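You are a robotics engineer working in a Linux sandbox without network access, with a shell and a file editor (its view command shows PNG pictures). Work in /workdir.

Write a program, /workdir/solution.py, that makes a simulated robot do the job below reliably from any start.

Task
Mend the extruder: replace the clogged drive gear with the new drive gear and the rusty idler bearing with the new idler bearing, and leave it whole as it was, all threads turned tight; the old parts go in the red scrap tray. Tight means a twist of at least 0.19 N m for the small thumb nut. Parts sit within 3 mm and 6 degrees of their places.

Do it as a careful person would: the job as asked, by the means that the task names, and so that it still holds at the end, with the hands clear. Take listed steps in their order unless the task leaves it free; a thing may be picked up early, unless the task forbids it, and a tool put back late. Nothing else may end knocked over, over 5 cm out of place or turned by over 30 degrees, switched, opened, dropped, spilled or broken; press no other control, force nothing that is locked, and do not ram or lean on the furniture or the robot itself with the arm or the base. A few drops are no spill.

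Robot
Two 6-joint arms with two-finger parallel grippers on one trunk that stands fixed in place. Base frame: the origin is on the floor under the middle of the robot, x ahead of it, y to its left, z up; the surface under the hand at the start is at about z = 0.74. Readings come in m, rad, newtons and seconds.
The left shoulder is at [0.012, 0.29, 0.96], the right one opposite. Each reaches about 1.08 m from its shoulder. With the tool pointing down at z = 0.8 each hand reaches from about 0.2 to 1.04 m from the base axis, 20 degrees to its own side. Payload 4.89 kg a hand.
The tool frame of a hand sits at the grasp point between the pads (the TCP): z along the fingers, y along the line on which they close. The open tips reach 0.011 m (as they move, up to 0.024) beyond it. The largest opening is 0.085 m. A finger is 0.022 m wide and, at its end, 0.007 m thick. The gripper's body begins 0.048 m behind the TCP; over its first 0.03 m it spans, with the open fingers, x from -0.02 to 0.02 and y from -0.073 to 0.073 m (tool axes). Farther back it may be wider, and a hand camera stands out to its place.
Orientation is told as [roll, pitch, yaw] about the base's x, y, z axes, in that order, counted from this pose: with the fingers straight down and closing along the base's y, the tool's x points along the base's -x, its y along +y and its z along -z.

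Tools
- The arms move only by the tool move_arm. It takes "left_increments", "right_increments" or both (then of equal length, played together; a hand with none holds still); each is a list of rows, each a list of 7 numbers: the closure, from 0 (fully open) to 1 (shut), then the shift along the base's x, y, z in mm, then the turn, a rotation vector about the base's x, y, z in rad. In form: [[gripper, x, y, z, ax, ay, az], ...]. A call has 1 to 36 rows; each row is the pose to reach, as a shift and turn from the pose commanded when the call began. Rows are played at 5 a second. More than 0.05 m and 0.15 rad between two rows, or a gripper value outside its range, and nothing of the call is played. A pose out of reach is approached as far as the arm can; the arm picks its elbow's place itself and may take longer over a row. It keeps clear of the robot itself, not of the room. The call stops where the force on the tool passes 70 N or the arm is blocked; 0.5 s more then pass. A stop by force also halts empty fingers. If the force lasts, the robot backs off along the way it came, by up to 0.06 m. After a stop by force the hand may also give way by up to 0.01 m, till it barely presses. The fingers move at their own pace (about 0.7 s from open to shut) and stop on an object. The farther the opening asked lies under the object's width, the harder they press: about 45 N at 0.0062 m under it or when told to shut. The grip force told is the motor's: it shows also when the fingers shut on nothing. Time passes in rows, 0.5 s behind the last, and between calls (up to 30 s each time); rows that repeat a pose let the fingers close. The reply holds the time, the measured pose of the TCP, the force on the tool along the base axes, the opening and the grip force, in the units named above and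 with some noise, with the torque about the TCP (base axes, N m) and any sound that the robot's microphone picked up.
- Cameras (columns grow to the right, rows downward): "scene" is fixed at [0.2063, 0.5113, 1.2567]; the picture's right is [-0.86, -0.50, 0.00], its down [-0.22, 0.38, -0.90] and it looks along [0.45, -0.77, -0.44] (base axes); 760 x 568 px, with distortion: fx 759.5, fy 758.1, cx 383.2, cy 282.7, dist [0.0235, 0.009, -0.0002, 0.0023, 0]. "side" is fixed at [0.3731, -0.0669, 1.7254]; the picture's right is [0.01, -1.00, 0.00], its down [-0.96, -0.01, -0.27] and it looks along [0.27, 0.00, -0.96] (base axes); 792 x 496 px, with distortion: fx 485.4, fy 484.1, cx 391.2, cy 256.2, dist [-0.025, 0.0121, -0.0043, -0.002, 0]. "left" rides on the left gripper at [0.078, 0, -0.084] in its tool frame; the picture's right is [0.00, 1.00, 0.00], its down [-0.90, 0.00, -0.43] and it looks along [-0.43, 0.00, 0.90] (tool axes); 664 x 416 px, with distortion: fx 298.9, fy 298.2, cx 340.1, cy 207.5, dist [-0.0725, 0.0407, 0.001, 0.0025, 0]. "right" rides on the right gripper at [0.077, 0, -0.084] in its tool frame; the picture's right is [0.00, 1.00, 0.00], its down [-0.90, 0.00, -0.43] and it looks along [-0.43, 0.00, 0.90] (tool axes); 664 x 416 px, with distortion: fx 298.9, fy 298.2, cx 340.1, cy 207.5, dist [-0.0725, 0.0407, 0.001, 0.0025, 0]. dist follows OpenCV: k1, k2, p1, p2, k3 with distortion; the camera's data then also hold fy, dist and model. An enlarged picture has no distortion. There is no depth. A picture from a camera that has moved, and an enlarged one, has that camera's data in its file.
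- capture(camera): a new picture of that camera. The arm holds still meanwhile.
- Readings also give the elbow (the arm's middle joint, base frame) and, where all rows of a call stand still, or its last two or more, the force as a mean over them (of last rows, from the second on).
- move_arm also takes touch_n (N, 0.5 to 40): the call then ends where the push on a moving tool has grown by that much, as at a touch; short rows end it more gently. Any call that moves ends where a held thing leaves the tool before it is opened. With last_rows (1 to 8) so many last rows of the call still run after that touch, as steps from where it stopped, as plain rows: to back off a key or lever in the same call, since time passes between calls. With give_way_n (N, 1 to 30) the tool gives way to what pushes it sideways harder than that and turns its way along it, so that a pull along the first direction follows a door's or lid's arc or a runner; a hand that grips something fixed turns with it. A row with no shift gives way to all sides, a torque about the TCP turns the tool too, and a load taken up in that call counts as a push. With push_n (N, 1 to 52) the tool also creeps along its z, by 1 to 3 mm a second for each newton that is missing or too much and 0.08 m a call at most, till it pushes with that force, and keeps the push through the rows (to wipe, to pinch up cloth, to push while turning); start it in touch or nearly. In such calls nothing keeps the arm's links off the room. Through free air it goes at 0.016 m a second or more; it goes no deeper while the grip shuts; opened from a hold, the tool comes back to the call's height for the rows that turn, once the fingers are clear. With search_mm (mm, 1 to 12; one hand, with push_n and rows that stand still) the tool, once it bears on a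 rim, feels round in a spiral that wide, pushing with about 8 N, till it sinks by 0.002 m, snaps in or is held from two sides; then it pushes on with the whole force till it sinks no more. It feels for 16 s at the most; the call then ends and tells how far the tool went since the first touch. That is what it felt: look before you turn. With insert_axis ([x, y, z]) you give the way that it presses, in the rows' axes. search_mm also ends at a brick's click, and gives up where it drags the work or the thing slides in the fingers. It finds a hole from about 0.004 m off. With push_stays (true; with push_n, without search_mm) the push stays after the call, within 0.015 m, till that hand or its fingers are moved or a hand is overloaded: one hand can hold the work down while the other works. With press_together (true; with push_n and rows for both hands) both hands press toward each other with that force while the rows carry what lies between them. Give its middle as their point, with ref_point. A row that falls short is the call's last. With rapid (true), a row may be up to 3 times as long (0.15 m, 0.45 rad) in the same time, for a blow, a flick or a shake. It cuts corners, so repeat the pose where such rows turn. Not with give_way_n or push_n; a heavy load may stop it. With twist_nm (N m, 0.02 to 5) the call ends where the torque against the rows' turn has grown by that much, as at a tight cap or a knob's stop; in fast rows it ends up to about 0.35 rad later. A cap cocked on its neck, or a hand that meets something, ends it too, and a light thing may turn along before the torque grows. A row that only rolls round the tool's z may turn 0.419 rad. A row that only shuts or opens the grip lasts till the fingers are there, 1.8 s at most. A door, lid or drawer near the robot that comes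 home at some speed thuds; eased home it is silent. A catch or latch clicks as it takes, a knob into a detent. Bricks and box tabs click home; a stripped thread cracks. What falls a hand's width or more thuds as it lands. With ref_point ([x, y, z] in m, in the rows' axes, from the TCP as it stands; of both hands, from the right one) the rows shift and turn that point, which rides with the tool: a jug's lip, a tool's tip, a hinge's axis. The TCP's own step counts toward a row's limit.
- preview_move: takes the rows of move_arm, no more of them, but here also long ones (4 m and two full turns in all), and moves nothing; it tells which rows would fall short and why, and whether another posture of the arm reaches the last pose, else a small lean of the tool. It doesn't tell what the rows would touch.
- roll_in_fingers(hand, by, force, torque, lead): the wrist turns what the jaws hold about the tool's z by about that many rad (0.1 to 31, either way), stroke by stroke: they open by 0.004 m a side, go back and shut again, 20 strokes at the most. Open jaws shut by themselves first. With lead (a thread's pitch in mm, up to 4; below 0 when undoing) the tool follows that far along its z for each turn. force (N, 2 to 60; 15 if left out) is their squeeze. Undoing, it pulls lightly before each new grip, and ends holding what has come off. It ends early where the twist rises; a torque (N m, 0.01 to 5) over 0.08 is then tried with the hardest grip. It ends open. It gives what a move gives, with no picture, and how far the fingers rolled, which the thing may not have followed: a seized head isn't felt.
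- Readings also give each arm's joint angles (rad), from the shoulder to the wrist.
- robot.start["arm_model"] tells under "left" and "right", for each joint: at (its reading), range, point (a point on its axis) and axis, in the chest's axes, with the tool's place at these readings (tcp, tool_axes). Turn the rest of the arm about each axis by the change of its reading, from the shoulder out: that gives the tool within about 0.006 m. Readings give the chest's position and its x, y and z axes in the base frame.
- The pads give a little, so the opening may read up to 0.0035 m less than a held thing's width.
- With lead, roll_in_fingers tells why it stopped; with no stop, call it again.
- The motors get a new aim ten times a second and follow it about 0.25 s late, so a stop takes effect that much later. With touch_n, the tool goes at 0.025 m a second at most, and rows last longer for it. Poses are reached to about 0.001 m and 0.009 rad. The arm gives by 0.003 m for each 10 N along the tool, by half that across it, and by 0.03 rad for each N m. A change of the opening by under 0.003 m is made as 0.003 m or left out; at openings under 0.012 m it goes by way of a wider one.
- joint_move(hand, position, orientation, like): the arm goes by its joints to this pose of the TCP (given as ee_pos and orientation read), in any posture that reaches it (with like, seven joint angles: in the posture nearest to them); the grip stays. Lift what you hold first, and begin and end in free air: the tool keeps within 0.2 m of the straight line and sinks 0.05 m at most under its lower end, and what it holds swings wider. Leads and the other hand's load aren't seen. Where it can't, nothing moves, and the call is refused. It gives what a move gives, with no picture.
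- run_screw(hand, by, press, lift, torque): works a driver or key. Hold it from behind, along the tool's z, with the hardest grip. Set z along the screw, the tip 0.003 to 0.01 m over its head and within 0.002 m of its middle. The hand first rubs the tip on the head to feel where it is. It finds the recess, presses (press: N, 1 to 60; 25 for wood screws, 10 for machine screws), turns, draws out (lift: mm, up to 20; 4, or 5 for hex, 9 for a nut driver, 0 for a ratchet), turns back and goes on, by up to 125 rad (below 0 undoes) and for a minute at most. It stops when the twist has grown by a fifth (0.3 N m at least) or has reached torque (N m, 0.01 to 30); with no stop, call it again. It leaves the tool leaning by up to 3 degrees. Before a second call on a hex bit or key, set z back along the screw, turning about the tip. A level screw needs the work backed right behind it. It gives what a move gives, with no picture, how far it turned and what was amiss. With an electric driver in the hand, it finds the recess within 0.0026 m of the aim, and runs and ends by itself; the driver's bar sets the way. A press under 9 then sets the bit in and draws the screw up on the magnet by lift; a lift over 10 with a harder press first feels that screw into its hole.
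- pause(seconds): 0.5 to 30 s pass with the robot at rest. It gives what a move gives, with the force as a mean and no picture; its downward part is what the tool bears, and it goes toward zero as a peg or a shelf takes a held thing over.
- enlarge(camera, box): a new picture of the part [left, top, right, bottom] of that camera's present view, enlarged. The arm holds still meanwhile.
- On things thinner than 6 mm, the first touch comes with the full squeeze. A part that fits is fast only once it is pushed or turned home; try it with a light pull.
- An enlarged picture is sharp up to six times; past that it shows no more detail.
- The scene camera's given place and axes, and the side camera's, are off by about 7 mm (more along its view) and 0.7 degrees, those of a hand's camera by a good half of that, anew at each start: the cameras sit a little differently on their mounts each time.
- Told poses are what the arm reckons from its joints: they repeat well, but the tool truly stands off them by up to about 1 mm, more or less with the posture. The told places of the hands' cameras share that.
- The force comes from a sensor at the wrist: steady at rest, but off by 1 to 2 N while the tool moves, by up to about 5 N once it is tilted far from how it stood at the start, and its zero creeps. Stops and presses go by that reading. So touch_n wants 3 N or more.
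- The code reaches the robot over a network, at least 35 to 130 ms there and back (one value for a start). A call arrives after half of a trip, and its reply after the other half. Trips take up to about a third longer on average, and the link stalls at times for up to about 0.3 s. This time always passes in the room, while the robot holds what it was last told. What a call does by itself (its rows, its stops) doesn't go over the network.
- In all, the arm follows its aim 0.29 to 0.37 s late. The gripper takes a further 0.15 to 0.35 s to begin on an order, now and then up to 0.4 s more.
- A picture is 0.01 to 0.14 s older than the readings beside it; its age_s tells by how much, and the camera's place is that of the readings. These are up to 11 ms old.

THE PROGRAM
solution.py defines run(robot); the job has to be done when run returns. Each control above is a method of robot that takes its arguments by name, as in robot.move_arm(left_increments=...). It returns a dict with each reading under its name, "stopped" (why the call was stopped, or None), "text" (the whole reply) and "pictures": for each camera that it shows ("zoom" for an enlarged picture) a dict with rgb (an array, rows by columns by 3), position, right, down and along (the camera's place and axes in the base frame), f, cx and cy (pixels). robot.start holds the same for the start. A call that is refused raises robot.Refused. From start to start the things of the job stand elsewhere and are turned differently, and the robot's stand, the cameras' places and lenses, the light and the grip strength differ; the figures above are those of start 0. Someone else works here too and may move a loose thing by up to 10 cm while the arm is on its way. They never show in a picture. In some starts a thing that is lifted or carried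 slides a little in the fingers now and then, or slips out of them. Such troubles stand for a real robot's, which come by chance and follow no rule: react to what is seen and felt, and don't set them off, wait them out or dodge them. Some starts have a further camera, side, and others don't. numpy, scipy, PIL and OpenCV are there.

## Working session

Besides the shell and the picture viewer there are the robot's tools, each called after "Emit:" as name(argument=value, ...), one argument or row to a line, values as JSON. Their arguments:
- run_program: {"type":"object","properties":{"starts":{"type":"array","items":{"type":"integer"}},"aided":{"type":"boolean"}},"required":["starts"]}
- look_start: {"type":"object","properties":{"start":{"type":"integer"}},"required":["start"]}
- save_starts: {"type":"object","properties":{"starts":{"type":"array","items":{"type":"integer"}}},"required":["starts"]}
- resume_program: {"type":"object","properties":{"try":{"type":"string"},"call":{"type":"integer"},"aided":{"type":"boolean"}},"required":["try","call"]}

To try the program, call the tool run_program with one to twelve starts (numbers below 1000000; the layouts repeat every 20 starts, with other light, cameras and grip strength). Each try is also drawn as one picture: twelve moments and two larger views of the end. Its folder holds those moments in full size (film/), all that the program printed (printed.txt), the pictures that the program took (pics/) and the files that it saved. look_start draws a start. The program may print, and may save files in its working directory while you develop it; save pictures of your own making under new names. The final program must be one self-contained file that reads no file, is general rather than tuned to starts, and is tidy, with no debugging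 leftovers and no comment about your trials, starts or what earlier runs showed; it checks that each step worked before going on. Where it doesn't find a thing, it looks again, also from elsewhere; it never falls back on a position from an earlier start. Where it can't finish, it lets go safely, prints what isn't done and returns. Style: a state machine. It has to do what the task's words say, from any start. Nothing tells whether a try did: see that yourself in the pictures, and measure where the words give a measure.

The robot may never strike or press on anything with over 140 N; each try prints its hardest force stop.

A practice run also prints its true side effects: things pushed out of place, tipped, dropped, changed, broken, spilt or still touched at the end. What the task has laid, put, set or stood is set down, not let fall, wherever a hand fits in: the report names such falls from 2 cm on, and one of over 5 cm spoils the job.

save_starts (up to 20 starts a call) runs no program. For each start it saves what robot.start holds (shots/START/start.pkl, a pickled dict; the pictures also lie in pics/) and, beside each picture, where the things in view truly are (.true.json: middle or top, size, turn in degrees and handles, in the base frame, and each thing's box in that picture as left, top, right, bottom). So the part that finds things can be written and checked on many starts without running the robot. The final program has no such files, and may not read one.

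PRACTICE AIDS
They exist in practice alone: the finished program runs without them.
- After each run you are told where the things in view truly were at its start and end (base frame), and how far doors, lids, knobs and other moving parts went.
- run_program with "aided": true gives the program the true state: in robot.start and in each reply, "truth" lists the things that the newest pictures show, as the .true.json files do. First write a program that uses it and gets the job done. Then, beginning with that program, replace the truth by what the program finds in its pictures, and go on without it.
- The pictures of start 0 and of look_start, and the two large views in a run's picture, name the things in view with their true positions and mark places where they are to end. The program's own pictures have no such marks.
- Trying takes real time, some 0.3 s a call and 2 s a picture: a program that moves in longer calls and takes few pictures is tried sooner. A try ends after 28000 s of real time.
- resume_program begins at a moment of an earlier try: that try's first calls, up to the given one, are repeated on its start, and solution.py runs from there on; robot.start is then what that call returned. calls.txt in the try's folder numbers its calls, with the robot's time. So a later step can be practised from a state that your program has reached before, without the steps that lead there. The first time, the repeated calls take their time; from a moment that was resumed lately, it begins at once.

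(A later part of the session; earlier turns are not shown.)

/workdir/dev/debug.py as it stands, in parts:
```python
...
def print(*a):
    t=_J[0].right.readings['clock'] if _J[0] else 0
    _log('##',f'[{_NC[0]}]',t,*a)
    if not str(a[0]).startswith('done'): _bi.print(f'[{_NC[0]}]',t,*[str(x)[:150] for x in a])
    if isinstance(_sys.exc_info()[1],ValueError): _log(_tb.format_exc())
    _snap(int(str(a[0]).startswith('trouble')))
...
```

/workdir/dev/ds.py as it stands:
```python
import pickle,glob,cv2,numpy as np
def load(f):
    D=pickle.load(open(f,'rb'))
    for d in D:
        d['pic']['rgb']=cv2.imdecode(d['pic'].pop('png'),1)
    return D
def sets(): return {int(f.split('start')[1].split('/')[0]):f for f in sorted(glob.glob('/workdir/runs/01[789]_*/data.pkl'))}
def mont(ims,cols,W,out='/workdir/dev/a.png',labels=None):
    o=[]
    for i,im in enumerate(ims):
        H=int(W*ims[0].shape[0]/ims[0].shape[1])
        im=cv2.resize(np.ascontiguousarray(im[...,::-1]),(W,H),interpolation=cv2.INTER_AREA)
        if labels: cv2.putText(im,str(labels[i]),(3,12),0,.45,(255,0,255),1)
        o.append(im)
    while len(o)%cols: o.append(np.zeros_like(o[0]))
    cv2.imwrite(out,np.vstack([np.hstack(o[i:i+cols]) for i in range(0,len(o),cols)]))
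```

```bash
cd /workdir && python3 dev/lg.py 027_start206 96 125 200; echo ......; python3 dev/lg.py 027_start206 305 345 200
```

```text
[96] 236.7 r take_nut_off 13  p [459.5,111.8,851.3] o [-2.91] F [0.1,0.5,0.5] Tz -0.01 w 24.7 37.7  
[97] 238.0 r draw_off<take_nut_off 3  p [459.5,111.8,851.3] o [-2.911] F [0.0,0.2,0.2] Tz -0.01 w 24.7 38.1  
[98] 239.2 r draw_off<take_nut_off 3  p [459.6,111.8,852.8] o [-2.911] F [0.0,0.1,-0.1] Tz -0.01 w 24.7 37.1  
[99] 240.5 r draw_off<take_nut_off 3  p [459.5,111.9,854.9] o [-2.911] F [0.0,0.0,-0.4] Tz -0.02 w 24.7 38.0  
[100] 241.8 r draw_off<take_nut_off 3  p [459.6,112.2,856.9] o [-2.911] F [0.1,-0.0,-0.4] Tz -0.02 w 24.7 37.8  
[101] 243.2 r feel<draw_off<take_nut_off 4 {'touch_n': 6.0} p [459.4,112.0,866.1] o [-2.911] F [-0.1,-0.1,-0.8] Tz -0.03 w 24.7 37.9  
## [101] DROP second thumb nut [434.0,-82.0,836.0]
[102] 250.8 r move<travel<go 34  p [432.6,-95.0,831.9] o [-0.887] F [0.2,0.5,0.1] Tz 0.0 w 33.6 0.1  
[103] 252.3 r move<travel<go 1  p [432.5,-95.0,831.9] o [-0.886] F [0.3,0.4,0.0] Tz -0.01 w 0.0 30.6  
## [103] 252.3 trouble at 'take the second thumb nut off': the second thumb nut slipped out of the right hand
[104] 253.8 r set_fingers<let_go<withdraw 1  p [432.5,-95.0,831.9] o [-0.886] F [0.2,0.4,0.0] Tz 0.0 w 34.1 0.1  
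[105] 255.0 r set_fingers<withdraw<free_hands 1  p [432.6,-95.0,831.9] o [-0.886] F [0.2,0.4,0.0] Tz 0.0 w 42.0 0.1  
[106] 258.1 r feel<withdraw<free_hands 12 {'touch_n': 7.0} p [432.9,-95.6,876.9] o [-0.887] F [0.1,0.2,-0.7] Tz -0.02 w 42.0 0.0  
[107] 259.0 r move<withdraw<free_hands 1  p [433.0,-95.5,877.0] o [-0.886] F [0.2,0.2,-0.6] Tz -0.02 w 42.0 0.0  
[108] 261.9 r move<travel<go 11  p [570.3,-39.9,1160.2] o [-0.001,-0.053,-0.002] F [0.1,-0.1,0.5] Tz -0.01 w 85.2 0.1  
[109] pic #20 full
[110] pic #21 fits<surest<make_out NUT q 0.96 [448.17,-112.87,738.52] rpy [0.0,0.0,27.6]
## [110] 261.9 done: take the second thumb nut off
[111] 265.4 r move<travel<go 11  p [472.4,77.7,894.2] o [-1.218] F [0.4,0.4,-0.4] Tz -0.01 w 44.9 0.0  
[112] pic #22 locate<measure_body<visit BODY q 0.79 [472.32,77.79,739.3] rpy [0.0,0.0,111.1]
[113] 268.1 r move<take_cover_off 9  p [472.7,77.6,852.8] o [-1.208] F [0.4,-0.1,0.1] Tz -0.01 w 44.9 0.0  
[114] 270.3 r feel<close_on<take_cover_off 7  p [472.7,77.5,832.9] o [-1.208] F [0.1,0.5,0.1] Tz 0.0 w 44.9 0.1  
[115] 272.1 r set_fingers<close_on<take_cover_off 1  p [472.7,77.5,833.1] o [-1.201] F [-0.0,0.4,0.3] Tz 0.0 w 31.9 38.4  
[116] 273.4 r draw_off<take_cover_off 3  p [472.7,77.5,833.1] o [-1.201] F [-0.1,0.4,0.3] Tz 0.0 w 31.9 37.5  
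[117] 274.7 r draw_off<take_cover_off 3  p [473.0,77.5,834.1] o [-1.201] F [0.0,0.3,-0.2] Tz 0.0 w 31.9 37.7  
[118] 275.9 r draw_off<take_cover_off 3  p [472.8,77.8,836.1] o [-1.201] F [0.0,0.3,-0.4] Tz -0.01 w 31.9 38.1  
[119] 277.2 r draw_off<take_cover_off 3  p [472.6,77.6,838.1] o [-1.201] F [0.2,0.2,-0.5] Tz -0.02 w 31.9 37.3  
[120] 281.3 r feel<draw_off<take_cover_off 17 {'touch_n': 6.0} p [472.5,77.8,879.2] o [-1.201] F [0.3,0.3,-1.0] Tz 0.0 w 31.9 37.8  
[121] 285.6 r move<travel<go 18  p [424.8,-244.8,824.2] o [-1.201] F [0.4,-0.0,-0.5] Tz -0.02 w 31.9 37.6  
[122] pic #23 measure_grip<set_down<park_part COVER q 0.67 [0.08,0.58,-40.33] rpy [-0.1,0.7,-179.9]
[123] 286.6 r move<set_down<park_part 1  p [424.3,-245.8,799.4] o [-1.201] F [0.2,0.0,-0.1] Tz 0.0 w 31.9 37.5  
[124] 289.8 r feel<set_down<park_part 16  p [424.8,-245.7,779.2] e [0.2,-0.1,9.6] o [-1.201] F [0.3,0.5,0.1] Tz 0.01 w 31.9 38.0 STOP13 touch
[125] 291.0 r set_fingers<let_go<set_down 1  p [424.8,-245.7,779.2] o [-1.201] F [0.1,0.3,-0.2] Tz 0.0 w 40.1 0.1  
......
[305] 657.1 r wind_to<put_nut_on 14  p [485.0,42.5,847.8] o [-3.019] F [0.1,0.9,0.0] Tz 0.0 w 34.1 0.1  
[306] 661.5 r put_nut_on 14 {'twist_nm': 0.1} p [485.2,42.2,847.3] o [-2.04] F [2.3,-3.3,0.2] Tz 0.0 w 24.7 18.5  
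[307] 663.2 r set_fingers<put_nut_on 1  p [485.2,42.2,847.3] o [-2.044] F [0.4,0.7,-0.0] Tz -0.01 w 34.1 0.0  
[308] 666.7 r wind_to<put_nut_on 14  p [484.7,42.8,847.3] o [-3.019] F [0.1,0.7,-0.2] Tz -0.01 w 34.1 0.1  
[309] 672.0 r put_nut_on 14 {'twist_nm': 0.1} p [485.0,42.1,846.5] o [-2.04] F [0.2,-2.1,1.3] Tz 0.01 w 24.7 17.3  
[310] 673.2 r set_fingers<put_nut_on 1  p [485.5,42.9,846.5] o [-2.042] F [0.0,-0.3,0.2] Tz 0.0 w 34.1 0.2  
[311] 676.7 r wind_to<put_nut_on 14  p [485.0,43.3,846.4] o [-3.018] F [0.4,0.7,0.0] Tz -0.02 w 34.1 0.1  
[312] 682.4 r put_nut_on 14 {'twist_nm': 0.1} p [485.2,42.2,845.7] o [-2.044] F [-1.0,-3.0,0.3] Tz 0.01 w 24.7 17.7  
[313] 683.4 r set_fingers<put_nut_on 1  p [485.5,43.0,845.6] o [-2.035] F [-0.1,-0.4,-0.1] Tz -0.02 w 34.1 0.2  
[314] 686.9 r wind_to<put_nut_on 14  p [485.1,43.0,845.6] o [-3.019] F [0.3,0.4,-0.3] Tz -0.02 w 34.1 0.0  
[315] 688.7 r put_nut_on 14 {'twist_nm': 0.1} p [485.1,42.0,845.5] o [2.531] F [0.0,0.5,0.2] Tz -0.24 w 24.7 19.4 STOP5 the torque grew by the amount asked
[316] 690.4 r set_fingers<put_nut_on 1  p [485.2,41.9,845.6] o [2.548] F [0.2,0.7,-0.1] Tz -0.01 w 33.1 0.1  
[317] 691.9 r wind_to<put_nut_on 3  p [485.0,43.2,844.5] o [-3.004] F [0.3,0.5,0.2] Tz -0.01 w 33.1 0.1  
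[318] 692.9 r tighten<put_nut_on 2  p [485.0,43.1,844.5] o [-3.005] F [0.2,0.6,0.2] Tz -0.01 w 33.1 0.0  
[319] 694.2 r set_fingers<tighten<put_nut_on 1  p [485.1,42.3,844.8] o [-2.995] F [0.5,-1.5,0.6] Tz -0.06 w 24.7 37.8  
[320] 695.3 r tighten<put_nut_on 2  p [485.2,42.3,844.8] o [-3.039] F [-0.9,-2.4,1.0] Tz 0.32 w 24.7 37.9  
[321] 696.9 r set_fingers<tighten<put_nut_on 1  p [485.3,42.2,844.9] o [-3.039] F [0.1,0.7,0.1] Tz -0.02 w 33.6 0.1  
[322] 703.2 r move<travel<go 28  p [485.0,42.7,893.8] o [0.016] F [0.2,0.5,-0.0] Tz 0.01 w 36.7 0.1  
[323] pic #60 locate<measure_body<visit BODY q 0.8 [471.57,77.34,739.3] rpy [0.0,0.0,-69.6]
[324] pic #61 look_at_peg<measure_nut<put_nut_on NUT q 0.94 [484.53,42.75,819.25] rpy [0.0,0.0,-64.3]
## [324] 703.2 done: tighten the first thumb nut
[325] 705.9 r move<travel<go 6  p [448.4,-112.4,894.4] o [0.01] F [0.2,0.0,-0.1] Tz -0.02 w 45.6 0.1  
[326] pic #62 fits<surest<make_out NUT q 0.96 [448.12,-112.61,738.86] rpy [0.0,0.0,27.4]
[327] 711.3 r move<pick<fetch 22  p [448.5,-112.8,794.2] o [0.008] F [0.1,0.8,0.1] Tz 0.0 w 37.7 0.1  
[328] pic #63 fits<surest<make_out NUT q 0.97 [448.16,-112.71,739.28] rpy [0.0,0.0,27.5]
[329] 714.3 r feel<close_on<pick 10  p [448.7,-112.7,765.2] o [0.008] F [0.4,0.6,0.5] Tz -0.01 w 37.7 0.0  
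[330] 715.8 r set_fingers<close_on<pick 1  p [448.7,-112.7,765.3] o [0.008] F [0.2,0.6,0.6] Tz -0.01 w 24.7 37.5  
[331] 719.5 r move<travel<go 15  p [458.3,111.9,894.6] o [0.008] F [0.3,0.6,0.1] Tz 0.0 w 24.7 38.3  
[332] pic #64 locate<measure_body<visit BODY q 0.83 [471.82,77.3,739.3] rpy [0.0,0.0,-69.6]
[333] pic #65 measure_grip<put_on<put_nut_on NUT q 0.8 [-0.08,0.55,-26.38] rpy [-0.6,-0.7,27.0]
[334] 721.4 r move<put_on<put_nut_on 4  p [459.7,111.6,864.4] o [0.009] F [0.3,0.4,0.1] Tz 0.01 w 24.7 37.8  
[335] 723.9 r feel<put_on<put_nut_on 9  p [459.8,111.6,852.3] o [0.0] F [0.2,0.6,0.3] Tz 0.01 w 24.7 37.7  
[336] 725.1 r set_fingers<let_go<put_on 1  p [459.8,111.6,852.3] o [0.0] F [0.2,0.5,0.4] Tz 0.0 w 31.7 0.0  
[337] 726.8 r move<travel<go 5  p [459.4,112.1,894.3] o [0.002] F [0.4,0.6,-0.0] Tz -0.01 w 36.0 0.0  
[338] pic #66 locate<measure_body<visit BODY q 0.82 [471.74,77.18,739.3] rpy [0.0,0.0,-69.6]
[339] pic #67 look_at_peg<measure_nut<put_nut_on NUT q 0.95 [458.87,112.13,819.1] rpy [0.0,0.0,-44.4]
[340] 730.3 r wind_to<grip_nut<put_nut_on 10  p [458.9,111.4,870.1] o [-2.908] F [0.4,0.4,0.3] Tz -0.01 w 36.0 0.1  
[341] 732.7 r feel<close_on<grip_nut 9  p [458.9,111.8,844.8] o [-2.908] F [0.2,0.4,0.5] Tz 0.0 w 35.5 0.1  
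[342] 734.0 r set_fingers<close_on<grip_nut 1  p [458.9,111.9,844.9] o [-2.908] F [0.3,0.4,0.4] Tz 0.01 w 24.7 37.8  
[343] 737.5 r put_nut_on 14 {'twist_nm': 0.1} p [458.9,111.7,844.9] o [-1.927] F [0.7,0.3,0.3] Tz 0.0 w 24.7 19.9  
[344] 738.7 r set_fingers<put_nut_on 1  p [458.9,111.6,844.9] o [-1.927] F [0.5,0.6,0.1] Tz 0.01 w 34.1 0.0  
[345] 742.2 r wind_to<put_nut_on 14  p [458.8,111.7,844.9] o [-2.908] F [0.3,0.8,-0.1] Tz -0.01 w 34.1 0.0  
```

```bash
cd /workdir && cat dev/v1.py; python3 - <<'E'
import pickle,glob
for r in ['027_start203','027_start206','027_start210','027_start301','027_start300']:
    D=pickle.load(open(f'runs/{r}/data.pkl','rb'))
    last={}
    print(r)
    for i,d in enumerate(D):
        for t in d['truth']:
            if 'nut' in t['name']:
                if i==10: print(t)
E
```

```text
import sys; sys.path.insert(0,'/workdir/dev')
from ds import *
for f in ('p0_head','p1_shapes','p2_vision'): exec(open(f'/workdir/src/{f}.py').read())
FLIP=np.diag([-1.,1,-1])
def mkview(d,mount=None): return View(d['pic'],camera_pose(d['pic']),mount or Pose([0,0,0]),[Pose(d['pos'],d['R']@FLIP)(p.shell(8*MM)) for p in finger_solids(d['opening'])])
def tpose(d,name):
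    t=d['truth'][name]; return Pose.level([*t['centre'][:2],t['foot_top_z'][0]],np.radians(t['yaw']))
def draw(v,shape,pose,up=2,gamma=0.75):
    im=cv2.resize((255*(v.rgb/255)**gamma).astype(np.uint8),None,fx=up,fy=up,interpolation=cv2.INTER_CUBIC)
    m=match(v,shape,pose,0.3*MM); e=np.abs(misfit(m,pose,v.mount)); px=v.project(pose(m.points))
    for p,ee,s in zip(px,e,m.strength):
        c=(0,255,0) if ee<max(.25*MM,.8*m.scale) and s>.5 else (255,0,255)
        cv2.circle(im,tuple(np.round(((p+.5)*up-.5)*16).astype(int).tolist()),20,c,-1,cv2.LINE_AA,4)
    return im
def ortho(v,pose,z,hx,hy,res):
    X,Y=np.meshgrid(np.arange(-hx,hx,res)+res/2,-np.arange(-hy,hy,res)-res/2)
    uv=v.project(pose(np.dstack([X,Y,0*X+z]))).astype(np.float32)
    return np.clip(cv2.remap(v.rgb,uv[...,0],uv[...,1],cv2.INTER_CUBIC),0,255).astype(np.uint8)
def old(f,h='right',mount=None):
    from base import rot
    o=pickle.load(open('/workdir/runs/'+f+'.pkl','rb'))
    return mkview(dict(pic=list(o['pictures'].values())[0],pos=o[h+'_ee_pos'],R=rot(o[h+'_orientation']),opening=o[h+'_opening']),mount)
027_start203
{'name': 'small thumb nut', 'centre': [0.587, 0.051, 0.826], 'size': [0.025, 0.025, 0.012], 'yaw': -98.0, 'tilt': 0, 'foot_top_z': [0.82, 0.832]}
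{'name': 'small thumb nut', 'centre': [0.576, -0.022, 0.826], 'size': [0.025, 0.025, 0.012], 'yaw': -98.0, 'tilt': 0, 'foot_top_z': [0.82, 0.832]}
027_start206
{'name': 'small thumb nut', 'centre': [0.461, 0.112, 0.826], 'size': [0.025, 0.025, 0.012], 'yaw': -70.0, 'tilt': 0, 'foot_top_z': [0.82, 0.832]}
{'name': 'small thumb nut', 'centre': [0.487, 0.042, 0.826], 'size': [0.025, 0.025, 0.012], 'yaw': -70.0, 'tilt': 0, 'foot_top_z': [0.82, 0.832]}
027_start210
{'name': 'small thumb nut', 'centre': [0.612, 0.018, 0.826], 'size': [0.025, 0.025, 0.012], 'yaw': -106.0, 'tilt': 0, 'foot_top_z': [0.82, 0.832]}
{'name': 'small thumb nut', 'centre': [0.591, -0.053, 0.826], 'size': [0.025, 0.025, 0.012], 'yaw': -106.0, 'tilt': 0, 'foot_top_z': [0.82, 0.832]}
027_start301
{'name': 'small thumb nut', 'centre': [0.515, -0.085, 0.826], 'size': [0.025, 0.025, 0.012], 'yaw': -40.0, 'tilt': 0, 'foot_top_z': [0.82, 0.832]}
{'name': 'small thumb nut', 'centre': [0.572, -0.132, 0.826], 'size': [0.025, 0.025, 0.012], 'yaw': -40.0, 'tilt': 0, 'foot_top_z': [0.82, 0.832]}
027_start300
{'name': 'small thumb nut', 'centre': [0.582, -0.05, 0.826], 'size': [0.025, 0.025, 0.012], 'yaw': -152.0, 'tilt': 0, 'foot_top_z': [0.82, 0.832]}
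{'name': 'small thumb nut', 'centre': [0.516, -0.084, 0.826], 'size': [0.025, 0.025, 0.012], 'yaw': -152.0, 'tilt': 0, 'foot_top_z': [0.82, 0.832]}
```

```bash
cd /workdir && python3 - <<'E'
import pickle,glob
for r in ['027_start203','027_start206','027_start210','027_start301','027_start300']:
    D=pickle.load(open(f'runs/{r}/data.pkl','rb'))
    print(r); seen=set()
    for i,d in enumerate(D):
        for t in d['truth']:
            if 'nut' in t['name'] or 'gear' in t['name'] or 'bearing' in t['name']:
                k=(t['name'],tuple(round(x,2) for x in t['centre'][:2]),round(t['centre'][2],3),round(t['tilt'],-1))
                if k not in seen and t['tilt']>10: print(' ',i,d['call'],t['name'],t['centre'],t['tilt'],t['yaw'])
                seen.add(k)
E
python3 dev/lg.py 027_start206 345 362 200
```

```text
027_start203
  24 113 small thumb nut [0.461, 0.158, 0.746] 180 36.0
  71 357 small thumb nut [0.576, 0.047, 0.876] 180 39.0
  73 363 small thumb nut [0.577, 0.047, 0.826] 180 42.0
027_start206
  64 332 small thumb nut [0.459, 0.112, 0.875] 180 32.0
  66 338 small thumb nut [0.46, 0.112, 0.826] 180 32.0
027_start210
  64 295 small thumb nut [0.531, -0.205, 0.746] 180 -114.0
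  70 307 small thumb nut [0.59, -0.054, 0.875] 180 -84.0
  72 313 small thumb nut [0.59, -0.054, 0.826] 180 -83.0
  82 618 small thumb nut [0.59, -0.055, 0.826] 180 -123.0
027_start301
027_start300
  17 76 small thumb nut [0.472, -0.111, 0.746] 180 139.0
  26 142 clogged drive gear [0.59, -0.136, 0.749] 90 180.0
[345] 742.2 r wind_to<put_nut_on 14  p [458.8,111.7,844.9] o [-2.908] F [0.3,0.8,-0.1] Tz -0.01 w 34.1 0.0  
[346] 746.1 r put_nut_on 14 {'twist_nm': 0.1} p [459.0,111.9,845.2] o [-1.927] F [2.5,-0.9,0.1] Tz 0.0 w 24.7 16.9  
[347] 747.3 r set_fingers<put_nut_on 1  p [458.6,111.8,844.9] o [-1.927] F [0.7,0.3,0.3] Tz 0.01 w 34.1 0.1  
[348] 750.8 r wind_to<put_nut_on 14  p [458.7,112.0,845.5] o [-2.907] F [0.1,0.6,0.4] Tz -0.01 w 34.1 0.1  
[349] 755.6 r put_nut_on 14 {'twist_nm': 0.1} p [458.9,111.2,845.2] o [-1.932] F [0.4,-2.3,0.5] Tz 0.0 w 24.7 17.2  
[350] 756.6 r set_fingers<put_nut_on 1  p [458.9,111.2,845.2] o [-1.922] F [0.3,-0.1,0.2] Tz 0.0 w 34.1 0.1  
[351] 760.1 r wind_to<put_nut_on 14  p [459.3,111.9,845.0] o [-2.906] F [-0.1,0.7,-0.1] Tz 0.0 w 34.1 0.1  
[352] 764.2 r put_nut_on 14 {'twist_nm': 0.1} p [459.1,111.4,845.0] o [-1.932] F [3.3,-0.7,0.3] Tz 0.0 w 24.7 17.8  
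[353] 765.4 r set_fingers<put_nut_on 1  p [459.0,111.4,845.0] o [-1.923] F [1.0,0.2,0.2] Tz 0.0 w 34.1 0.0  
[354] 768.9 r wind_to<put_nut_on 14  p [459.0,111.6,845.2] o [-2.911] F [-0.1,0.6,0.0] Tz 0.0 w 34.1 0.0  
[355] 773.0 r put_nut_on 14 {'twist_nm': 0.1} p [459.2,111.6,845.3] o [-1.929] F [2.6,0.0,0.0] Tz -0.01 w 24.7 17.3  
[356] 774.2 r set_fingers<put_nut_on 1  p [459.2,111.7,845.4] o [-1.931] F [0.8,0.6,0.0] Tz 0.0 w 34.1 0.1  
[357] 777.7 r wind_to<put_nut_on 14  p [459.1,111.9,845.3] o [-2.906] F [-0.2,0.8,0.3] Tz 0.0 w 34.1 0.0  
[358] 781.8 r put_nut_on 14 {'twist_nm': 0.1} p [459.1,111.6,845.3] o [-1.931] F [0.5,0.5,0.6] Tz -0.02 w 24.7 17.2  
[359] 782.8 r set_fingers<put_nut_on 1  p [459.0,111.6,845.3] o [-1.922] F [0.1,0.8,0.3] Tz -0.02 w 34.1 0.0  
[360] 786.3 r wind_to<put_nut_on 14  p [459.1,111.9,845.2] o [-2.906] F [-0.2,0.7,0.0] Tz -0.03 w 34.1 0.1  
[361] 791.1 r put_nut_on 14 {'twist_nm': 0.1} p [459.1,111.6,845.1] o [-1.925] F [0.6,0.4,0.1] Tz -0.01 w 24.7 17.7  
[362] 792.4 r set_fingers<put_nut_on 1  p [459.1,111.6,845.1] o [-1.925] F [0.2,0.6,0.1] Tz -0.01 w 34.1 0.0  
```

```bash
cd /workdir && cat > dev/t1.py <<'E'
exec(open('/workdir/dev/v2.py').read().split("if __name__")[0])
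ims=[];lab=[]
for run,idx in (('027_start206',(56,63,57,65)),('027_start203',(70,72)),('027_start210',(69,71))):
    D=load(glob.glob(f'/workdir/runs/{run}*/data.pkl')[0])
    for i in idx: ims.append(D[i]['pic']['rgb']); lab.append(f'{run} #{i} {D[i]["fits"][0][6][:14] if D[i]["fits"] else ""}')
mont(ims,3,640,labels=lab)
E
python3 dev/lg.py 027_start206 270 292 150 | grep pic; python3 dev/t1.py
```

```text
[276] pic #53 fits<surest<make_out NUT q 0.97 [409.7,-63.59,738.78] rpy [0.0,0.0,88.0]
[277] pic #54 fits<surest<make_out NUT q 0.95 [448.69,-112.58,738.37] rpy [0.0,0.0,27.6]
[278] 599.3 r move<pick<fetch 22  p [410.2,-64.0,794.9] o [0.004] F [0.5,0.6,0.4] Tz 0.0 w 37.9 0.0  
[279] pic #55 fits<surest<make_out NUT q 0.96 [409.71,-63.71,739.02] rpy [0.0,0.0,88.0]
[280] 602.2 r feel<close_on<pick 10  p [410.3,-64.1,764.4] o [0.004] F [0.5,0.5,0.3] Tz 0.0 w 37.9 0.0  
[281] 603.7 r set_fingers<close_on<pick 1  p [410.0,-64.0,764.5] o [0.004] F [0.6,0.8,0.4] Tz 0.0 w 24.7 38.0  
[283] pic #56 locate<measure_body<visit BODY q 0.75 [471.93,77.59,739.3] rpy [0.0,0.0,-69.3]
[284] pic #57 measure_grip<put_on<put_nut_on NUT q 0.82 [-0.2,0.61,-25.58] rpy [-0.8,0.1,88.2]
[289] pic #58 locate<measure_body<visit BODY q 0.76 [471.82,77.35,739.3] rpy [0.0,0.0,-69.5]
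[290] pic #59 look_at_peg<measure_nut<put_nut_on NUT q 0.96 [484.82,42.75,825.34] rpy [0.0,0.0,-55.6]
```

View /workdir/dev/a.png

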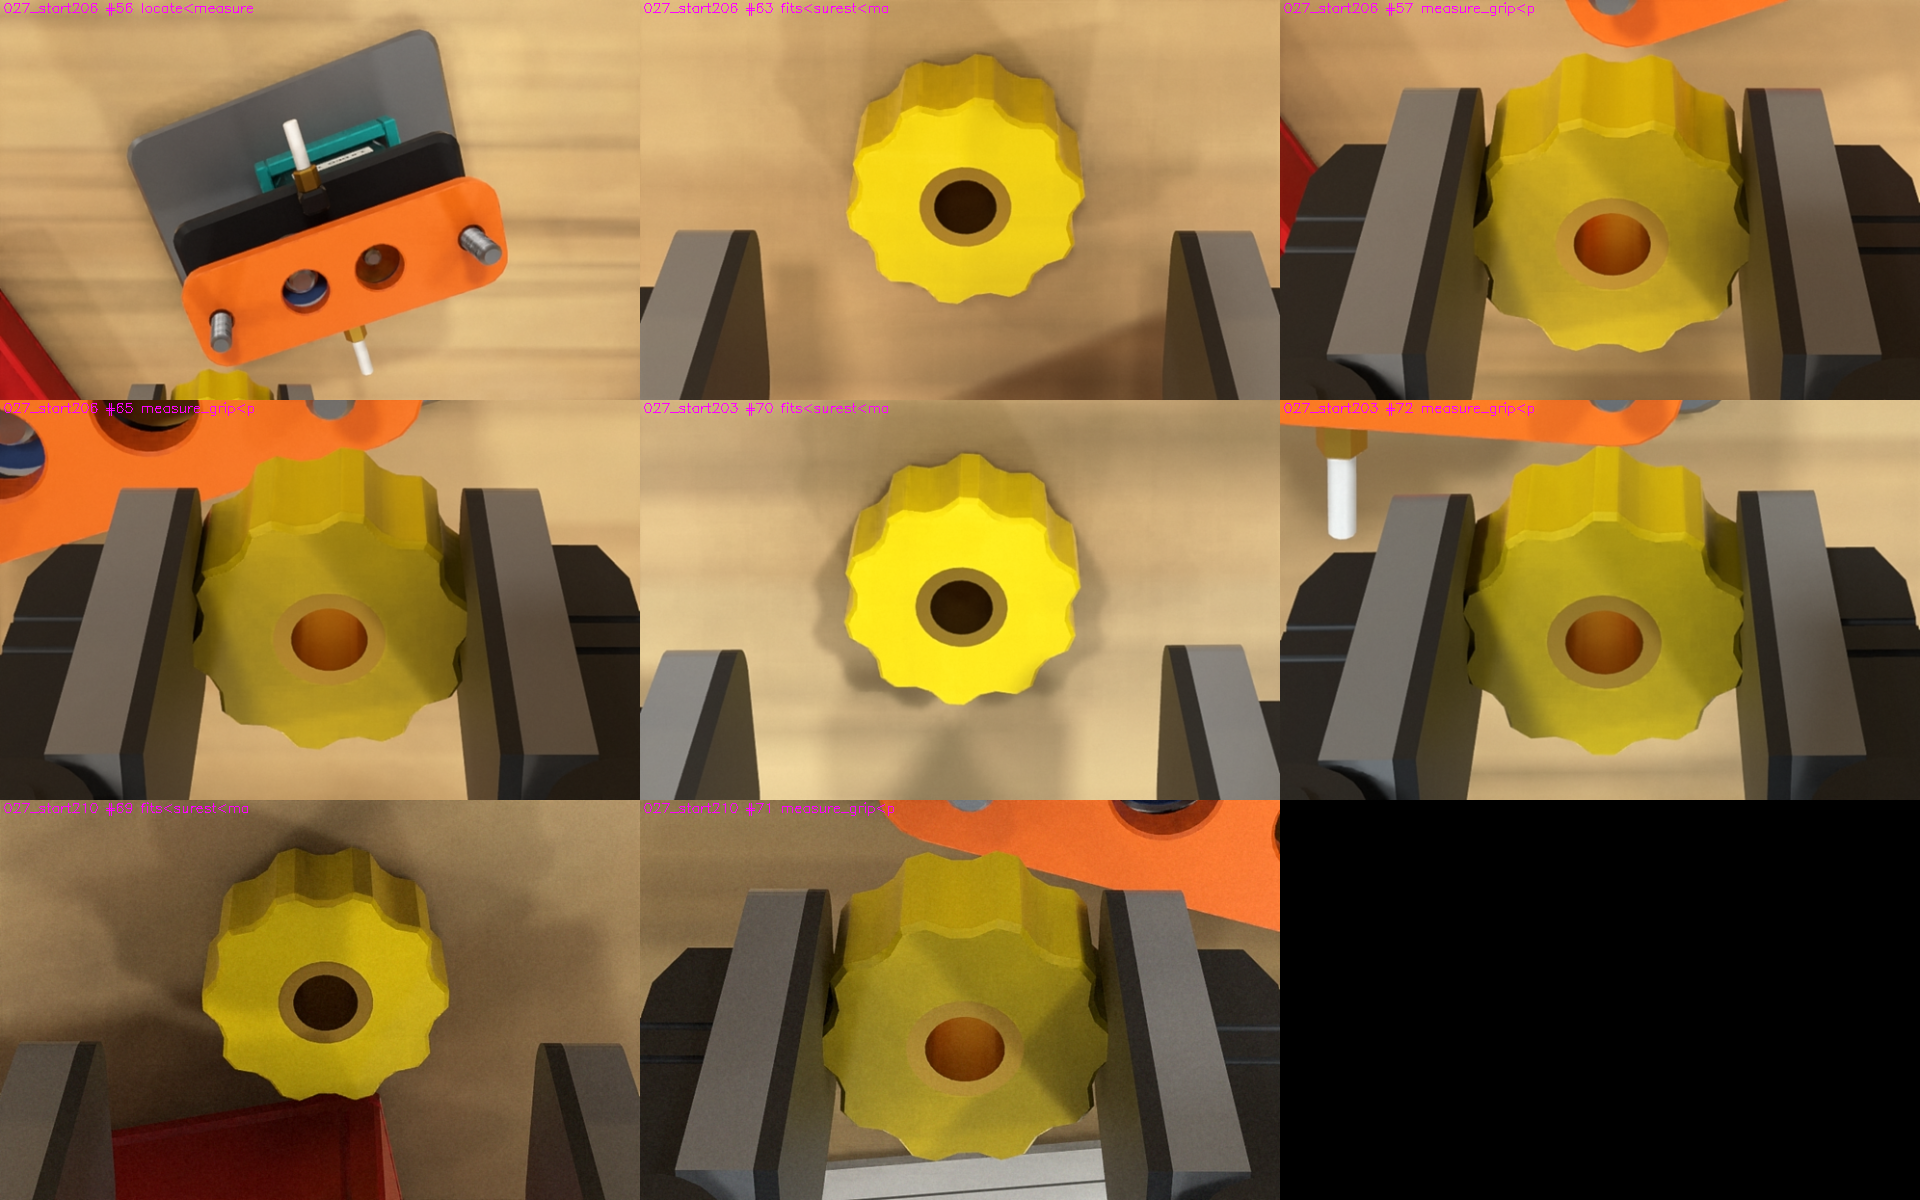

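```bash
cd /workdir && python3 dev/lg.py 027_start300 138 215 190 
```

```text
[138] 307.2 r move<travel<go 11  p [638.4,-204.8,894.8] o [0.243] F [-0.7,0.6,0.3] Tz -0.02 w 26.6 0.1  heard: thud
[139] 308.5 r move<travel<go 1  p [638.1,-204.7,894.5] o [0.234] F [-0.7,0.8,0.1] Tz -0.02 w 0.0 35.3  
## [139] 308.5 trouble at 'scrap the clogged gear': the clogged gear slipped out of the right hand
[140] 309.7 r set_fingers<let_go<withdraw 1  p [638.1,-204.7,894.5] o [0.234] F [-0.8,0.9,0.2] Tz -0.01 w 25.9 0.1  
[141] 312.4 r move<travel<go 10  p [569.6,-39.7,1159.3] o [-0.009,-0.05,0.002] F [-0.9,0.6,0.6] Tz -0.02 w 85.1 0.0  
[142] pic #26 full
[143] pic #27 fallen_fits<fits<surest GEAR q 0.29 [960.68,498.6,745.13] rpy [-26.7,-58.8,-101.3]
[144] pic #28 fallen_fits<fits<surest GEAR q 0.22 [757.97,487.31,754.05] rpy [-7.5,-16.4,-55.9]
[145] pic #29 fallen_fits<fits<surest GEAR q 0.31 [477.68,-109.91,749.68] rpy [-111.0,-82.0,65.9]
[146] pic #30 fallen_fits<fits<surest GEAR q 0.29 [908.99,496.49,754.99] rpy [-93.2,-73.3,106.8]
[147] 324.3 r move<travel<go 5  p [600.2,-39.5,1160.5] o [0.003,0.297,0.005] F [0.0,-0.4,1.2] Tz -0.03 w 85.1 0.0  
[148] pic #31 full
[149] pic #32 fallen_fits<fits<surest GEAR q 0.17 [616.1,502.65,744.07] rpy [-85.0,-75.8,31.3]
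[150] pic #33 fallen_fits<fits<surest GEAR q 0.5 [552.97,495.7,753.44] rpy [-89.4,-71.0,90.5]
[151] pic #34 fallen_fits<fits<surest GEAR q 0.22 [758.64,471.45,763.88] rpy [-17.5,-42.0,-65.2]
[152] pic #35 fallen_fits<fits<surest GEAR q 0.51 [553.73,466.27,781.87] rpy [-92.8,-73.9,93.0]
[153] 338.6 r move<travel<go 8  p [521.7,-77.3,950.0] o [0.407] F [-0.0,0.7,-0.4] Tz 0.0 w 85.1 0.1  
[154] pic #36 full
[155] pic #37 fallen_fits<fits<surest GEAR q 0.57 [560.98,-46.47,807.15] rpy [-35.7,-60.7,-111.7]
[156] pic #38 fallen_fits<fits<surest GEAR q 0.29 [483.41,-105.26,736.76] rpy [-43.6,-53.6,53.9]
[157] pic #39 fits<surest<make_out GEAR q 0.08 [595.02,88.13,745.25] rpy [0.0,0.0,-0.0]
[158] pic #40 fallen_fits<fits<surest GEAR q 0.33 [716.33,53.71,745.11] rpy [-86.0,-72.5,-96.0]
[159] 353.3 r move<travel<go 12  p [554.1,-95.8,950.4] o [1.707] F [-0.3,0.6,0.1] Tz -0.01 w 85.1 0.1  
[160] pic #41 full
[161] pic #42 fallen_fits<fits<surest GEAR q 0.29 [472.55,-108.09,739.37] rpy [-19.0,-67.0,-42.0]
[162] pic #43 fallen_fits<fits<surest GEAR q 0.37 [664.91,48.23,753.93] rpy [4.4,-18.7,2.0]
[163] pic #44 fallen_fits<fits<surest GEAR q 0.5 [607.06,55.09,749.54] rpy [-108.3,-78.5,106.1]
[164] pic #45 fallen_fits<fits<surest GEAR q 0.39 [477.09,-116.93,760.76] rpy [-95.6,-71.1,-38.0]
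[165] 368.2 r move<travel<go 11  p [578.8,-72.6,949.6] o [2.903] F [-0.5,0.3,0.0] Tz -0.02 w 85.1 0.0  
[166] pic #46 full
[167] pic #47 fits<surest<make_out GEAR q 0.49 [511.36,-104.99,798.37] rpy [0.0,0.0,-1.2]
[168] pic #48 fallen_fits<fits<surest GEAR q 0.44 [517.64,-94.94,770.28] rpy [-30.4,-60.0,63.8]
[169] pic #49 fallen_fits<fits<surest GEAR q 0.06 [651.76,21.95,747.9] rpy [-21.7,-59.2,-72.2]
[170] pic #50 fallen_fits<fits<surest GEAR q 0.05 [628.68,19.7,749.83] rpy [-8.8,-60.3,-81.6]
[171] 385.5 r move<travel<go 20  p [563.1,-45.2,894.3] o [0.501] F [-0.1,0.2,0.2] Tz -0.01 w 38.5 0.0  
[172] pic #51 fallen_fits<fits<surest GEAR q 0.53 [565.16,-43.56,803.63] rpy [-31.2,-56.1,-115.7]
[173] 391.7 r move<pick<recover 10  p [572.0,-39.9,856.8] o [0.494] F [-0.2,0.2,0.3] Tz -0.01 w 30.3 0.0  
[174] pic #52 fallen_fits<fits<surest GEAR q 0.53 [566.11,-43.12,800.46] rpy [-20.8,-56.1,-127.4]
[175] 395.7 r feel<close_on<pick 11  p [573.1,-39.8,826.2] o [0.494] F [-0.5,-0.6,0.3] Tz -0.01 w 30.3 0.5  
[176] 397.2 r set_fingers<close_on<pick 1  p [574.4,-40.8,826.9] e [1.3,-1.4,0.3] o [0.484] F [2.4,-2.1,0.7] Tz -0.01 w 5.6 43.2  
## [176] 397.2 trouble at 'scrap the clogged gear': the fingers did not close on the clogged gear
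[177] 398.9 r set_fingers<withdraw<free_hands 1  p [574.4,-40.8,826.9] o [0.484] F [0.1,0.4,0.1] Tz -0.01 w 14.1 0.1  
[178] 401.9 r feel<withdraw<free_hands 12 {'touch_n': 7.0} p [573.1,-39.4,871.4] e [-1.2,1.2,-0.5] o [0.484] F [-0.3,0.4,-0.6] Tz -0.03 w 14.1 0.0  
[179] 402.8 r move<withdraw<free_hands 1  p [573.1,-39.4,871.2] e [-1.2,1.2,-0.7] o [0.484] F [-0.6,0.5,-0.4] Tz -0.03 w 14.1 0.0  
[180] 404.5 r move<travel<go 5  p [557.6,-59.8,894.1] e [-1.6,0.8,-0.3] o [0.489] F [-0.5,0.1,0.2] Tz -0.02 w 50.0 0.0  
[181] pic #53 locate<measure_body<visit BODY q 0.79 [548.51,-58.23,739.4] rpy [0.0,0.0,-146.3]
[182] pic #54 look_at_peg<seek<recover GEAR q 0.1 [557.66,-52.09,796.5] rpy [0.0,0.0,-146.3]
[183] 407.3 r move<travel<go 8  p [570.2,-39.7,1160.2] o [0.002,-0.052,-0.002] F [-0.7,0.3,0.3] Tz -0.03 w 84.7 0.0  
[184] pic #55 full
[185] pic #56 fallen_fits<fits<surest GEAR q 0.24 [757.22,488.89,753.53] rpy [-18.7,-46.5,-63.6]
[186] pic #57 fallen_fits<fits<surest GEAR q 0.28 [1025.16,499.88,741.07] rpy [-52.1,-51.0,-31.3]
[187] pic #58 fallen_fits<fits<surest GEAR q 0.27 [979.89,526.9,751.38] rpy [-90.7,-75.3,-131.0]
[188] pic #59 fallen_fits<fits<surest GEAR q 0.29 [910.17,499.57,752.52] rpy [-93.7,-78.1,111.3]
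[189] 421.3 r move<travel<go 5  p [600.4,-39.5,1160.0] o [0.005,0.3,0.0] F [0.2,-0.4,1.3] Tz -0.01 w 84.7 0.1  
[190] pic #60 full
[191] pic #61 fallen_fits<fits<surest GEAR q 0.19 [616.09,497.98,748.72] rpy [-97.2,-77.1,45.4]
[192] pic #62 fallen_fits<fits<surest GEAR q 0.23 [755.3,460.5,774.12] rpy [-16.7,-42.1,-66.3]
[193] pic #63 fallen_fits<fits<surest GEAR q 0.52 [553.12,494.56,754.18] rpy [-88.1,-71.8,89.9]
[194] pic #64 fallen_fits<fits<surest GEAR q 0.57 [525.18,492.57,755.85] rpy [-89.4,-73.5,-89.1]
[195] 436.3 r move<travel<go 8  p [521.1,-70.6,950.0] o [0.419] F [0.3,0.7,-0.2] Tz -0.01 w 84.7 0.1  
[196] pic #65 full
[197] pic #66 fallen_fits<fits<surest GEAR q 0.54 [558.68,-36.71,807.3] rpy [-3.5,-58.1,-141.7]
[198] pic #67 fallen_fits<fits<surest GEAR q 0.55 [572.06,-55.64,803.35] rpy [-46.7,-63.0,-99.4]
[199] pic #68 fallen_fits<fits<surest GEAR q 0.24 [476.73,-112.85,741.45] rpy [-52.1,-68.4,-35.2]
[200] pic #69 fallen_fits<fits<surest GEAR q 0.17 [597.12,100.02,754.28] rpy [-83.7,-71.9,97.0]
[201] 453.4 r move<travel<go 12  p [553.2,-87.4,950.0] o [1.712] F [-0.4,0.3,0.2] Tz -0.02 w 84.7 0.0  
[202] pic #70 full
[203] pic #71 fallen_fits<fits<surest GEAR q 0.5 [496.06,-67.34,765.29] rpy [-86.7,-72.5,30.2]
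[204] pic #72 fallen_fits<fits<surest GEAR q 0.5 [604.46,54.97,749.76] rpy [-101.1,-71.8,99.1]
[205] pic #73 fallen_fits<fits<surest GEAR q 0.34 [476.86,-116.13,759.03] rpy [-97.1,-71.6,-34.8]
[206] pic #74 fallen_fits<fits<surest GEAR q 0.32 [731.72,49.2,754.76] rpy [-99.8,-74.0,-170.4]
[207] 470.2 r move<travel<rest 13  p [479.6,-460.6,1069.8] o [0.0] F [-0.1,1.0,-0.2] Tz -0.02 w 84.7 0.1  
[208] 472.3 l move<travel<go 7  p [527.6,493.0,894.8] o [0.026] F [0.8,-0.5,-0.6] Tz 0.01 w 38.1 0.1  
[209] pic #75 fallen_fits<fits<surest GEAR q 0.26 [535.14,512.68,749.79] rpy [-106.3,-70.6,-154.3]
## [209] 472.3 trouble at 'scrap the clogged gear': the clogged gear is not where it was
[210] 477.6 l move<travel<rest 5  p [480.8,459.7,1069.5] o [0.006] F [0.7,-0.8,-0.7] Tz 0.0 w 38.1 0.1  
[211] 480.7 r move<travel<go 12  p [569.8,-39.5,1159.9] o [0.0,-0.047,-0.002] F [-0.3,1.0,0.2] Tz -0.03 w 84.7 0.0  
[212] pic #76 full
[213] pic #77 fallen_fits<fits<surest GEAR q 0.25 [908.55,497.06,754.74] rpy [-91.6,-71.6,106.3]
[214] pic #78 fallen_fits<fits<surest GEAR q 0.26 [758.66,491.35,751.11] rpy [-40.9,-58.4,-51.5]
[215] pic #79 fallen_fits<fits<surest GEAR q 0.26 [980.23,528.02,751.49] rpy [-90.0,-78.1,-131.5]
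```

```bash
cd /workdir && grep -h "press_home" runs/027_start20[36]/log.txt runs/027_start30[12]/log.txt | grep -v " fit " | grep -v "move<" | cut -c1-190 | head -40
```

```text
[225] 502.6 l feel<press_home<fit_part 9 {'touch_n': 4.0} p [581.5, 29.2, 832.0] e [0.3, 0.4, 4.6] o [0.002, -0.005, 1.414] F [0.2, -0.2, 1.0] Tz -0.01 w 12.7 0.0 stopped in row 9 (left hand
[226] 506.9 l push<press_home<fit_part 18 {'push_n': 12, 'insert_axis': [0, 0, -1]} p [582.0, 29.1, 831.7] e [0.5, -0.1, -0.3] o [0.0, -0.005, 1.414] F [-2.3, 1.8, 11.5] Tz -0.01 w 13.2 2.0 
[227] 508.4 l push<press_home<fit_part 4 {'touch_n': 40} p [581.9, 29.1, 831.9] e [0.4, -0.1, -3.6] o [0.002, -0.005, 1.414] F [-1.2, 0.5, 5.1] Tz 0.0 w 12.7 0.2  
[228] 509.7 l push<press_home<fit_part 3 {'touch_n': 40} p [581.9, 29.1, 832.0] e [0.4, -0.1, -1.6] o [0.002, -0.005, 1.414] F [-0.0, -0.2, 0.7] Tz 0.0 w 12.7 0.0  
[269] 591.8 l feel<press_home<fit_part 13 {'touch_n': 4.0} p [577.2, 0.9, 842.9] e [0.1, -0.1, 17.5] o [0.005, 0.0, 1.419] F [0.4, -0.3, 0.7] Tz 0.01 w 12.7 0.1 stopped in row 6 (left hand):
[270] 596.1 l push<press_home<fit_part 18 {'push_n': 36, 'insert_axis': [0, 0, -1]} p [577.7, 0.6, 829.9] e [0.5, -0.3, -13.0] o [-0.002, -0.002, 1.419] F [-4.1, 1.5, 29.2] Tz 0.02 w 10.8 6.
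[271] 598.3 l push<press_home<fit_part 6 {'touch_n': 40} p [578.3, 0.5, 830.1] e [1.1, -0.4, -9.4] o [0.0, -0.002, 1.419] F [-1.1, 0.6, 16.2] Tz 0.01 w 13.2 0.0 stopped in row 6 (left hand):
[272] 599.8 l push<press_home<fit_part 4 {'touch_n': 40} p [578.1, 0.3, 834.6] e [0.9, -0.6, -0.8] o [0.0, 0.0, 1.419] F [0.5, -0.3, -0.3] Tz -0.01 w 13.2 0.0  
[289] 638.0 r feel<press_home<fit_part 5 {'touch_n': 4.0} p [579.0, 15.0, 843.8] e [0.1, 0.1, 4.5] o [0.002, 0.004, 1.414] F [-0.6, -0.3, 0.6] Tz 0.0 w 12.0 0.0 stopped in row 5 (right hand)
[290] 642.3 r push<press_home<fit_part 18 {'push_n': 12, 'insert_axis': [0, 0, -1]} p [579.0, 15.0, 843.7] e [0.0, 0.0, -0.1] o [0.0, 0.002, 1.414] F [-3.0, -2.3, 11.7] Tz 0.01 w 12.0 0.1  
[291] 643.9 r push<press_home<fit_part 4 {'touch_n': 40} p [579.0, 15.0, 843.8] e [0.0, 0.0, -3.8] o [0.0, 0.004, 1.414] F [-0.8, -0.7, 3.2] Tz 0.03 w 12.0 0.2  
[292] 645.1 r push<press_home<fit_part 3 {'touch_n': 40} p [579.0, 15.1, 843.8] e [0.0, 0.1, -1.1] o [0.0, 0.004, 1.414] F [-0.2, -0.2, 0.8] Tz 0.02 w 12.0 0.0  
[230] 496.3 l feel<press_home<fit_part 9 {'touch_n': 4.0} p [467.4, 90.6, 832.3] e [-0.1, -0.2, 4.5] o [-0.004, -0.002, -1.216] F [0.1, 0.4, 1.4] Tz -0.01 w 12.7 0.1 stopped in row 9 (left h
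[231] 500.6 l push<press_home<fit_part 18 {'push_n': 12, 'insert_axis': [0, 0, -1]} p [467.8, 90.7, 832.0] e [0.4, 0.1, -0.3] o [0.0, -0.005, -1.217] F [-2.1, 2.2, 11.4] Tz 0.0 w 13.2 0.4  
[232] 502.1 l push<press_home<fit_part 4 {'touch_n': 40} p [467.7, 90.6, 832.1] e [0.3, 0.0, -3.7] o [0.0, -0.003, -1.217] F [-0.6, 0.7, 3.8] Tz -0.01 w 12.7 0.0  
[233] 503.4 l push<press_home<fit_part 3 {'touch_n': 40} p [467.7, 90.6, 832.2] e [0.3, 0.0, -1.1] o [0.0, -0.003, -1.217] F [0.3, 0.4, 0.9] Tz -0.01 w 12.7 0.1  
[250] 535.9 l feel<press_home<fit_part 12 {'touch_n': 4.0} p [478.0, 64.6, 842.9] e [0.4, -0.2, 17.1] o [-0.003, -0.002, -1.216] F [0.6, -0.1, 0.7] Tz 0.01 w 12.7 0.0 stopped in row 6 (left 
[251] 540.8 l push<press_home<fit_part 18 {'push_n': 36, 'insert_axis': [0, 0, -1]} p [479.1, 64.9, 830.1] e [1.1, 0.3, -12.8] o [0.0, 0.0, -1.217] F [-4.1, 3.5, 30.3] Tz -0.02 w 12.7 1.6  
[252] 542.7 l push<press_home<fit_part 6 {'touch_n': 40} p [478.9, 64.9, 830.2] e [0.9, 0.3, -9.9] o [0.002, -0.002, -1.217] F [-0.7, 0.8, 12.5] Tz -0.03 w 12.5 0.1  
[253] 544.2 l push<press_home<fit_part 4 {'touch_n': 40} p [478.6, 64.9, 830.3] e [0.6, 0.3, -4.0] o [0.002, -0.002, -1.217] F [1.6, -0.4, 3.2] Tz -0.02 w 12.0 0.1  
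[254] 545.4 l push<press_home<fit_part 3 {'touch_n': 40} p [477.7, 65.2, 830.3] e [-0.3, 0.6, -1.1] o [0.0, 0.0, -1.217] F [0.6, 0.2, 0.9] Tz -0.03 w 12.5 0.1  
[271] 583.0 r feel<press_home<fit_part 5 {'touch_n': 4.0} p [471.1, 77.5, 844.0] e [-0.6, 0.1, 4.9] o [0.0, 0.0, -1.21] F [0.6, 0.4, 0.6] Tz -0.01 w 12.0 0.0 stopped in row 5 (right hand): t
[272] 587.3 r push<press_home<fit_part 18 {'push_n': 12, 'insert_axis': [0, 0, -1]} p [471.5, 77.7, 843.9] e [0.4, 0.2, -0.1] o [0.0, 0.0, -1.21] F [-1.9, -1.8, 11.6] Tz -0.01 w 12.7 2.3  
[273] 588.8 r push<press_home<fit_part 4 {'touch_n': 40} p [471.4, 77.7, 843.9] e [0.3, 0.2, -3.8] o [0.0, 0.0, -1.21] F [-0.6, -0.6, 4.8] Tz 0.01 w 12.5 0.8  
[274] 590.0 r push<press_home<fit_part 3 {'touch_n': 40} p [471.3, 77.7, 844.0] e [0.2, 0.2, -1.5] o [0.002, 0.0, -1.21] F [0.4, 0.5, 0.5] Tz -0.01 w 12.0 0.0  
[228] 507.6 l feel<press_home<fit_part 7 {'touch_n': 4.0} p [533.6, -102.3, 832.6] e [0.2, 0.1, 4.5] o [0.003, 0.0, -0.693] F [-0.2, 0.1, 1.3] Tz 0.01 w 12.5 0.0 stopped in row 7 (left hand)
[229] 511.9 l push<press_home<fit_part 18 {'push_n': 12, 'insert_axis': [0, 0, -1]} p [533.6, -102.3, 832.4] e [0.0, 0.0, -0.2] o [0.003, -0.002, -0.693] F [-2.4, 2.2, 11.4] Tz 0.0 w 12.5 0.
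[230] 513.4 l push<press_home<fit_part 4 {'touch_n': 40} p [533.6, -102.3, 832.5] e [0.0, 0.0, -3.7] o [0.004, -0.002, -0.686] F [-0.9, 1.0, 5.1] Tz 0.0 w 12.5 0.0  
[231] 514.7 l push<press_home<fit_part 3 {'touch_n': 40} p [533.6, -102.3, 832.6] e [0.0, 0.0, -1.6] o [0.004, -0.002, -0.684] F [0.1, 0.1, 1.0] Tz 0.01 w 12.5 0.1  
[248] 544.9 l feel<press_home<fit_part 12 {'touch_n': 4.0} p [555.5, -119.7, 843.4] e [0.4, 0.6, 17.3] o [-0.003, 0.003, -0.686] F [0.1, 0.3, 1.3] Tz 0.01 w 12.8 0.0 stopped in row 5 (left h
[249] 549.2 l push<press_home<fit_part 18 {'push_n': 36, 'insert_axis': [0, 0, -1]} p [555.6, -120.2, 830.6] e [0.1, -0.5, -12.8] o [-0.001, 0.003, -0.686] F [-5.9, 5.4, 29.5] Tz -0.01 w 12.
[250] 551.0 l push<press_home<fit_part 6 {'touch_n': 40} p [555.7, -120.1, 830.6] e [0.2, -0.4, -9.7] o [-0.003, 0.003, -0.686] F [-3.1, 2.9, 17.1] Tz -0.02 w 12.8 0.3  
[251] 552.5 l push<press_home<fit_part 4 {'touch_n': 40} p [555.5, -120.0, 830.7] e [0.0, -0.3, -5.5] o [-0.004, -0.003, -0.686] F [-1.0, 0.9, 4.8] Tz 0.01 w 12.8 0.6  
[252] 553.8 l push<press_home<fit_part 3 {'touch_n': 40} p [555.6, -120.0, 830.7] e [0.1, -0.3, -1.6] o [-0.004, -0.003, -0.686] F [-0.5, 0.5, 2.9] Tz 0.01 w 12.8 0.0  
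[324] 748.5 l feel<press_home<fit_part 5 {'touch_n': 4.0} p [544.8, -112.0, 844.4] e [0.3, -0.2, 4.5] o [0.004, 0.0, -0.686] F [-0.1, -0.2, 0.6] Tz 0.03 w 12.0 0.6 stopped in row 5 (left han
[325] 752.8 l push<press_home<fit_part 18 {'push_n': 12, 'insert_axis': [0, 0, -1]} p [544.9, -112.0, 844.3] e [0.1, 0.0, -0.1] o [0.0, -0.002, -0.686] F [-2.2, 2.4, 11.6] Tz 0.03 w 12.0 0.1
[326] 754.3 l push<press_home<fit_part 4 {'touch_n': 40} p [544.9, -112.0, 844.3] e [0.1, 0.0, -3.8] o [0.0, -0.002, -0.686] F [-0.7, 1.0, 4.3] Tz 0.03 w 12.0 0.1  
[327] 755.5 l push<press_home<fit_part 3 {'touch_n': 40} p [544.9, -111.9, 844.4] e [0.1, 0.1, -1.3] o [-0.002, -0.002, -0.686] F [0.0, 0.3, 1.2] Tz 0.03 w 12.0 0.1  
[242] 517.8 l feel<press_home<fit_part 9 {'touch_n': 4.0} p [558.8, -11.1, 832.2] e [0.0, 0.1, 4.7] o [0.005, 0.002, -1.106] F [-0.1, 0.1, 0.7] Tz 0.0 w 12.7 0.2 stopped in row 9 (left hand)
[243] 522.1 l push<press_home<fit_part 18 {'push_n': 12, 'insert_axis': [0, 0, -1]} p [559.0, -11.1, 831.9] e [0.2, 0.0, -0.3] o [0.003, 0.0, -1.108] F [-2.3, 2.2, 11.6] Tz -0.03 w 12.7 0.9 
```

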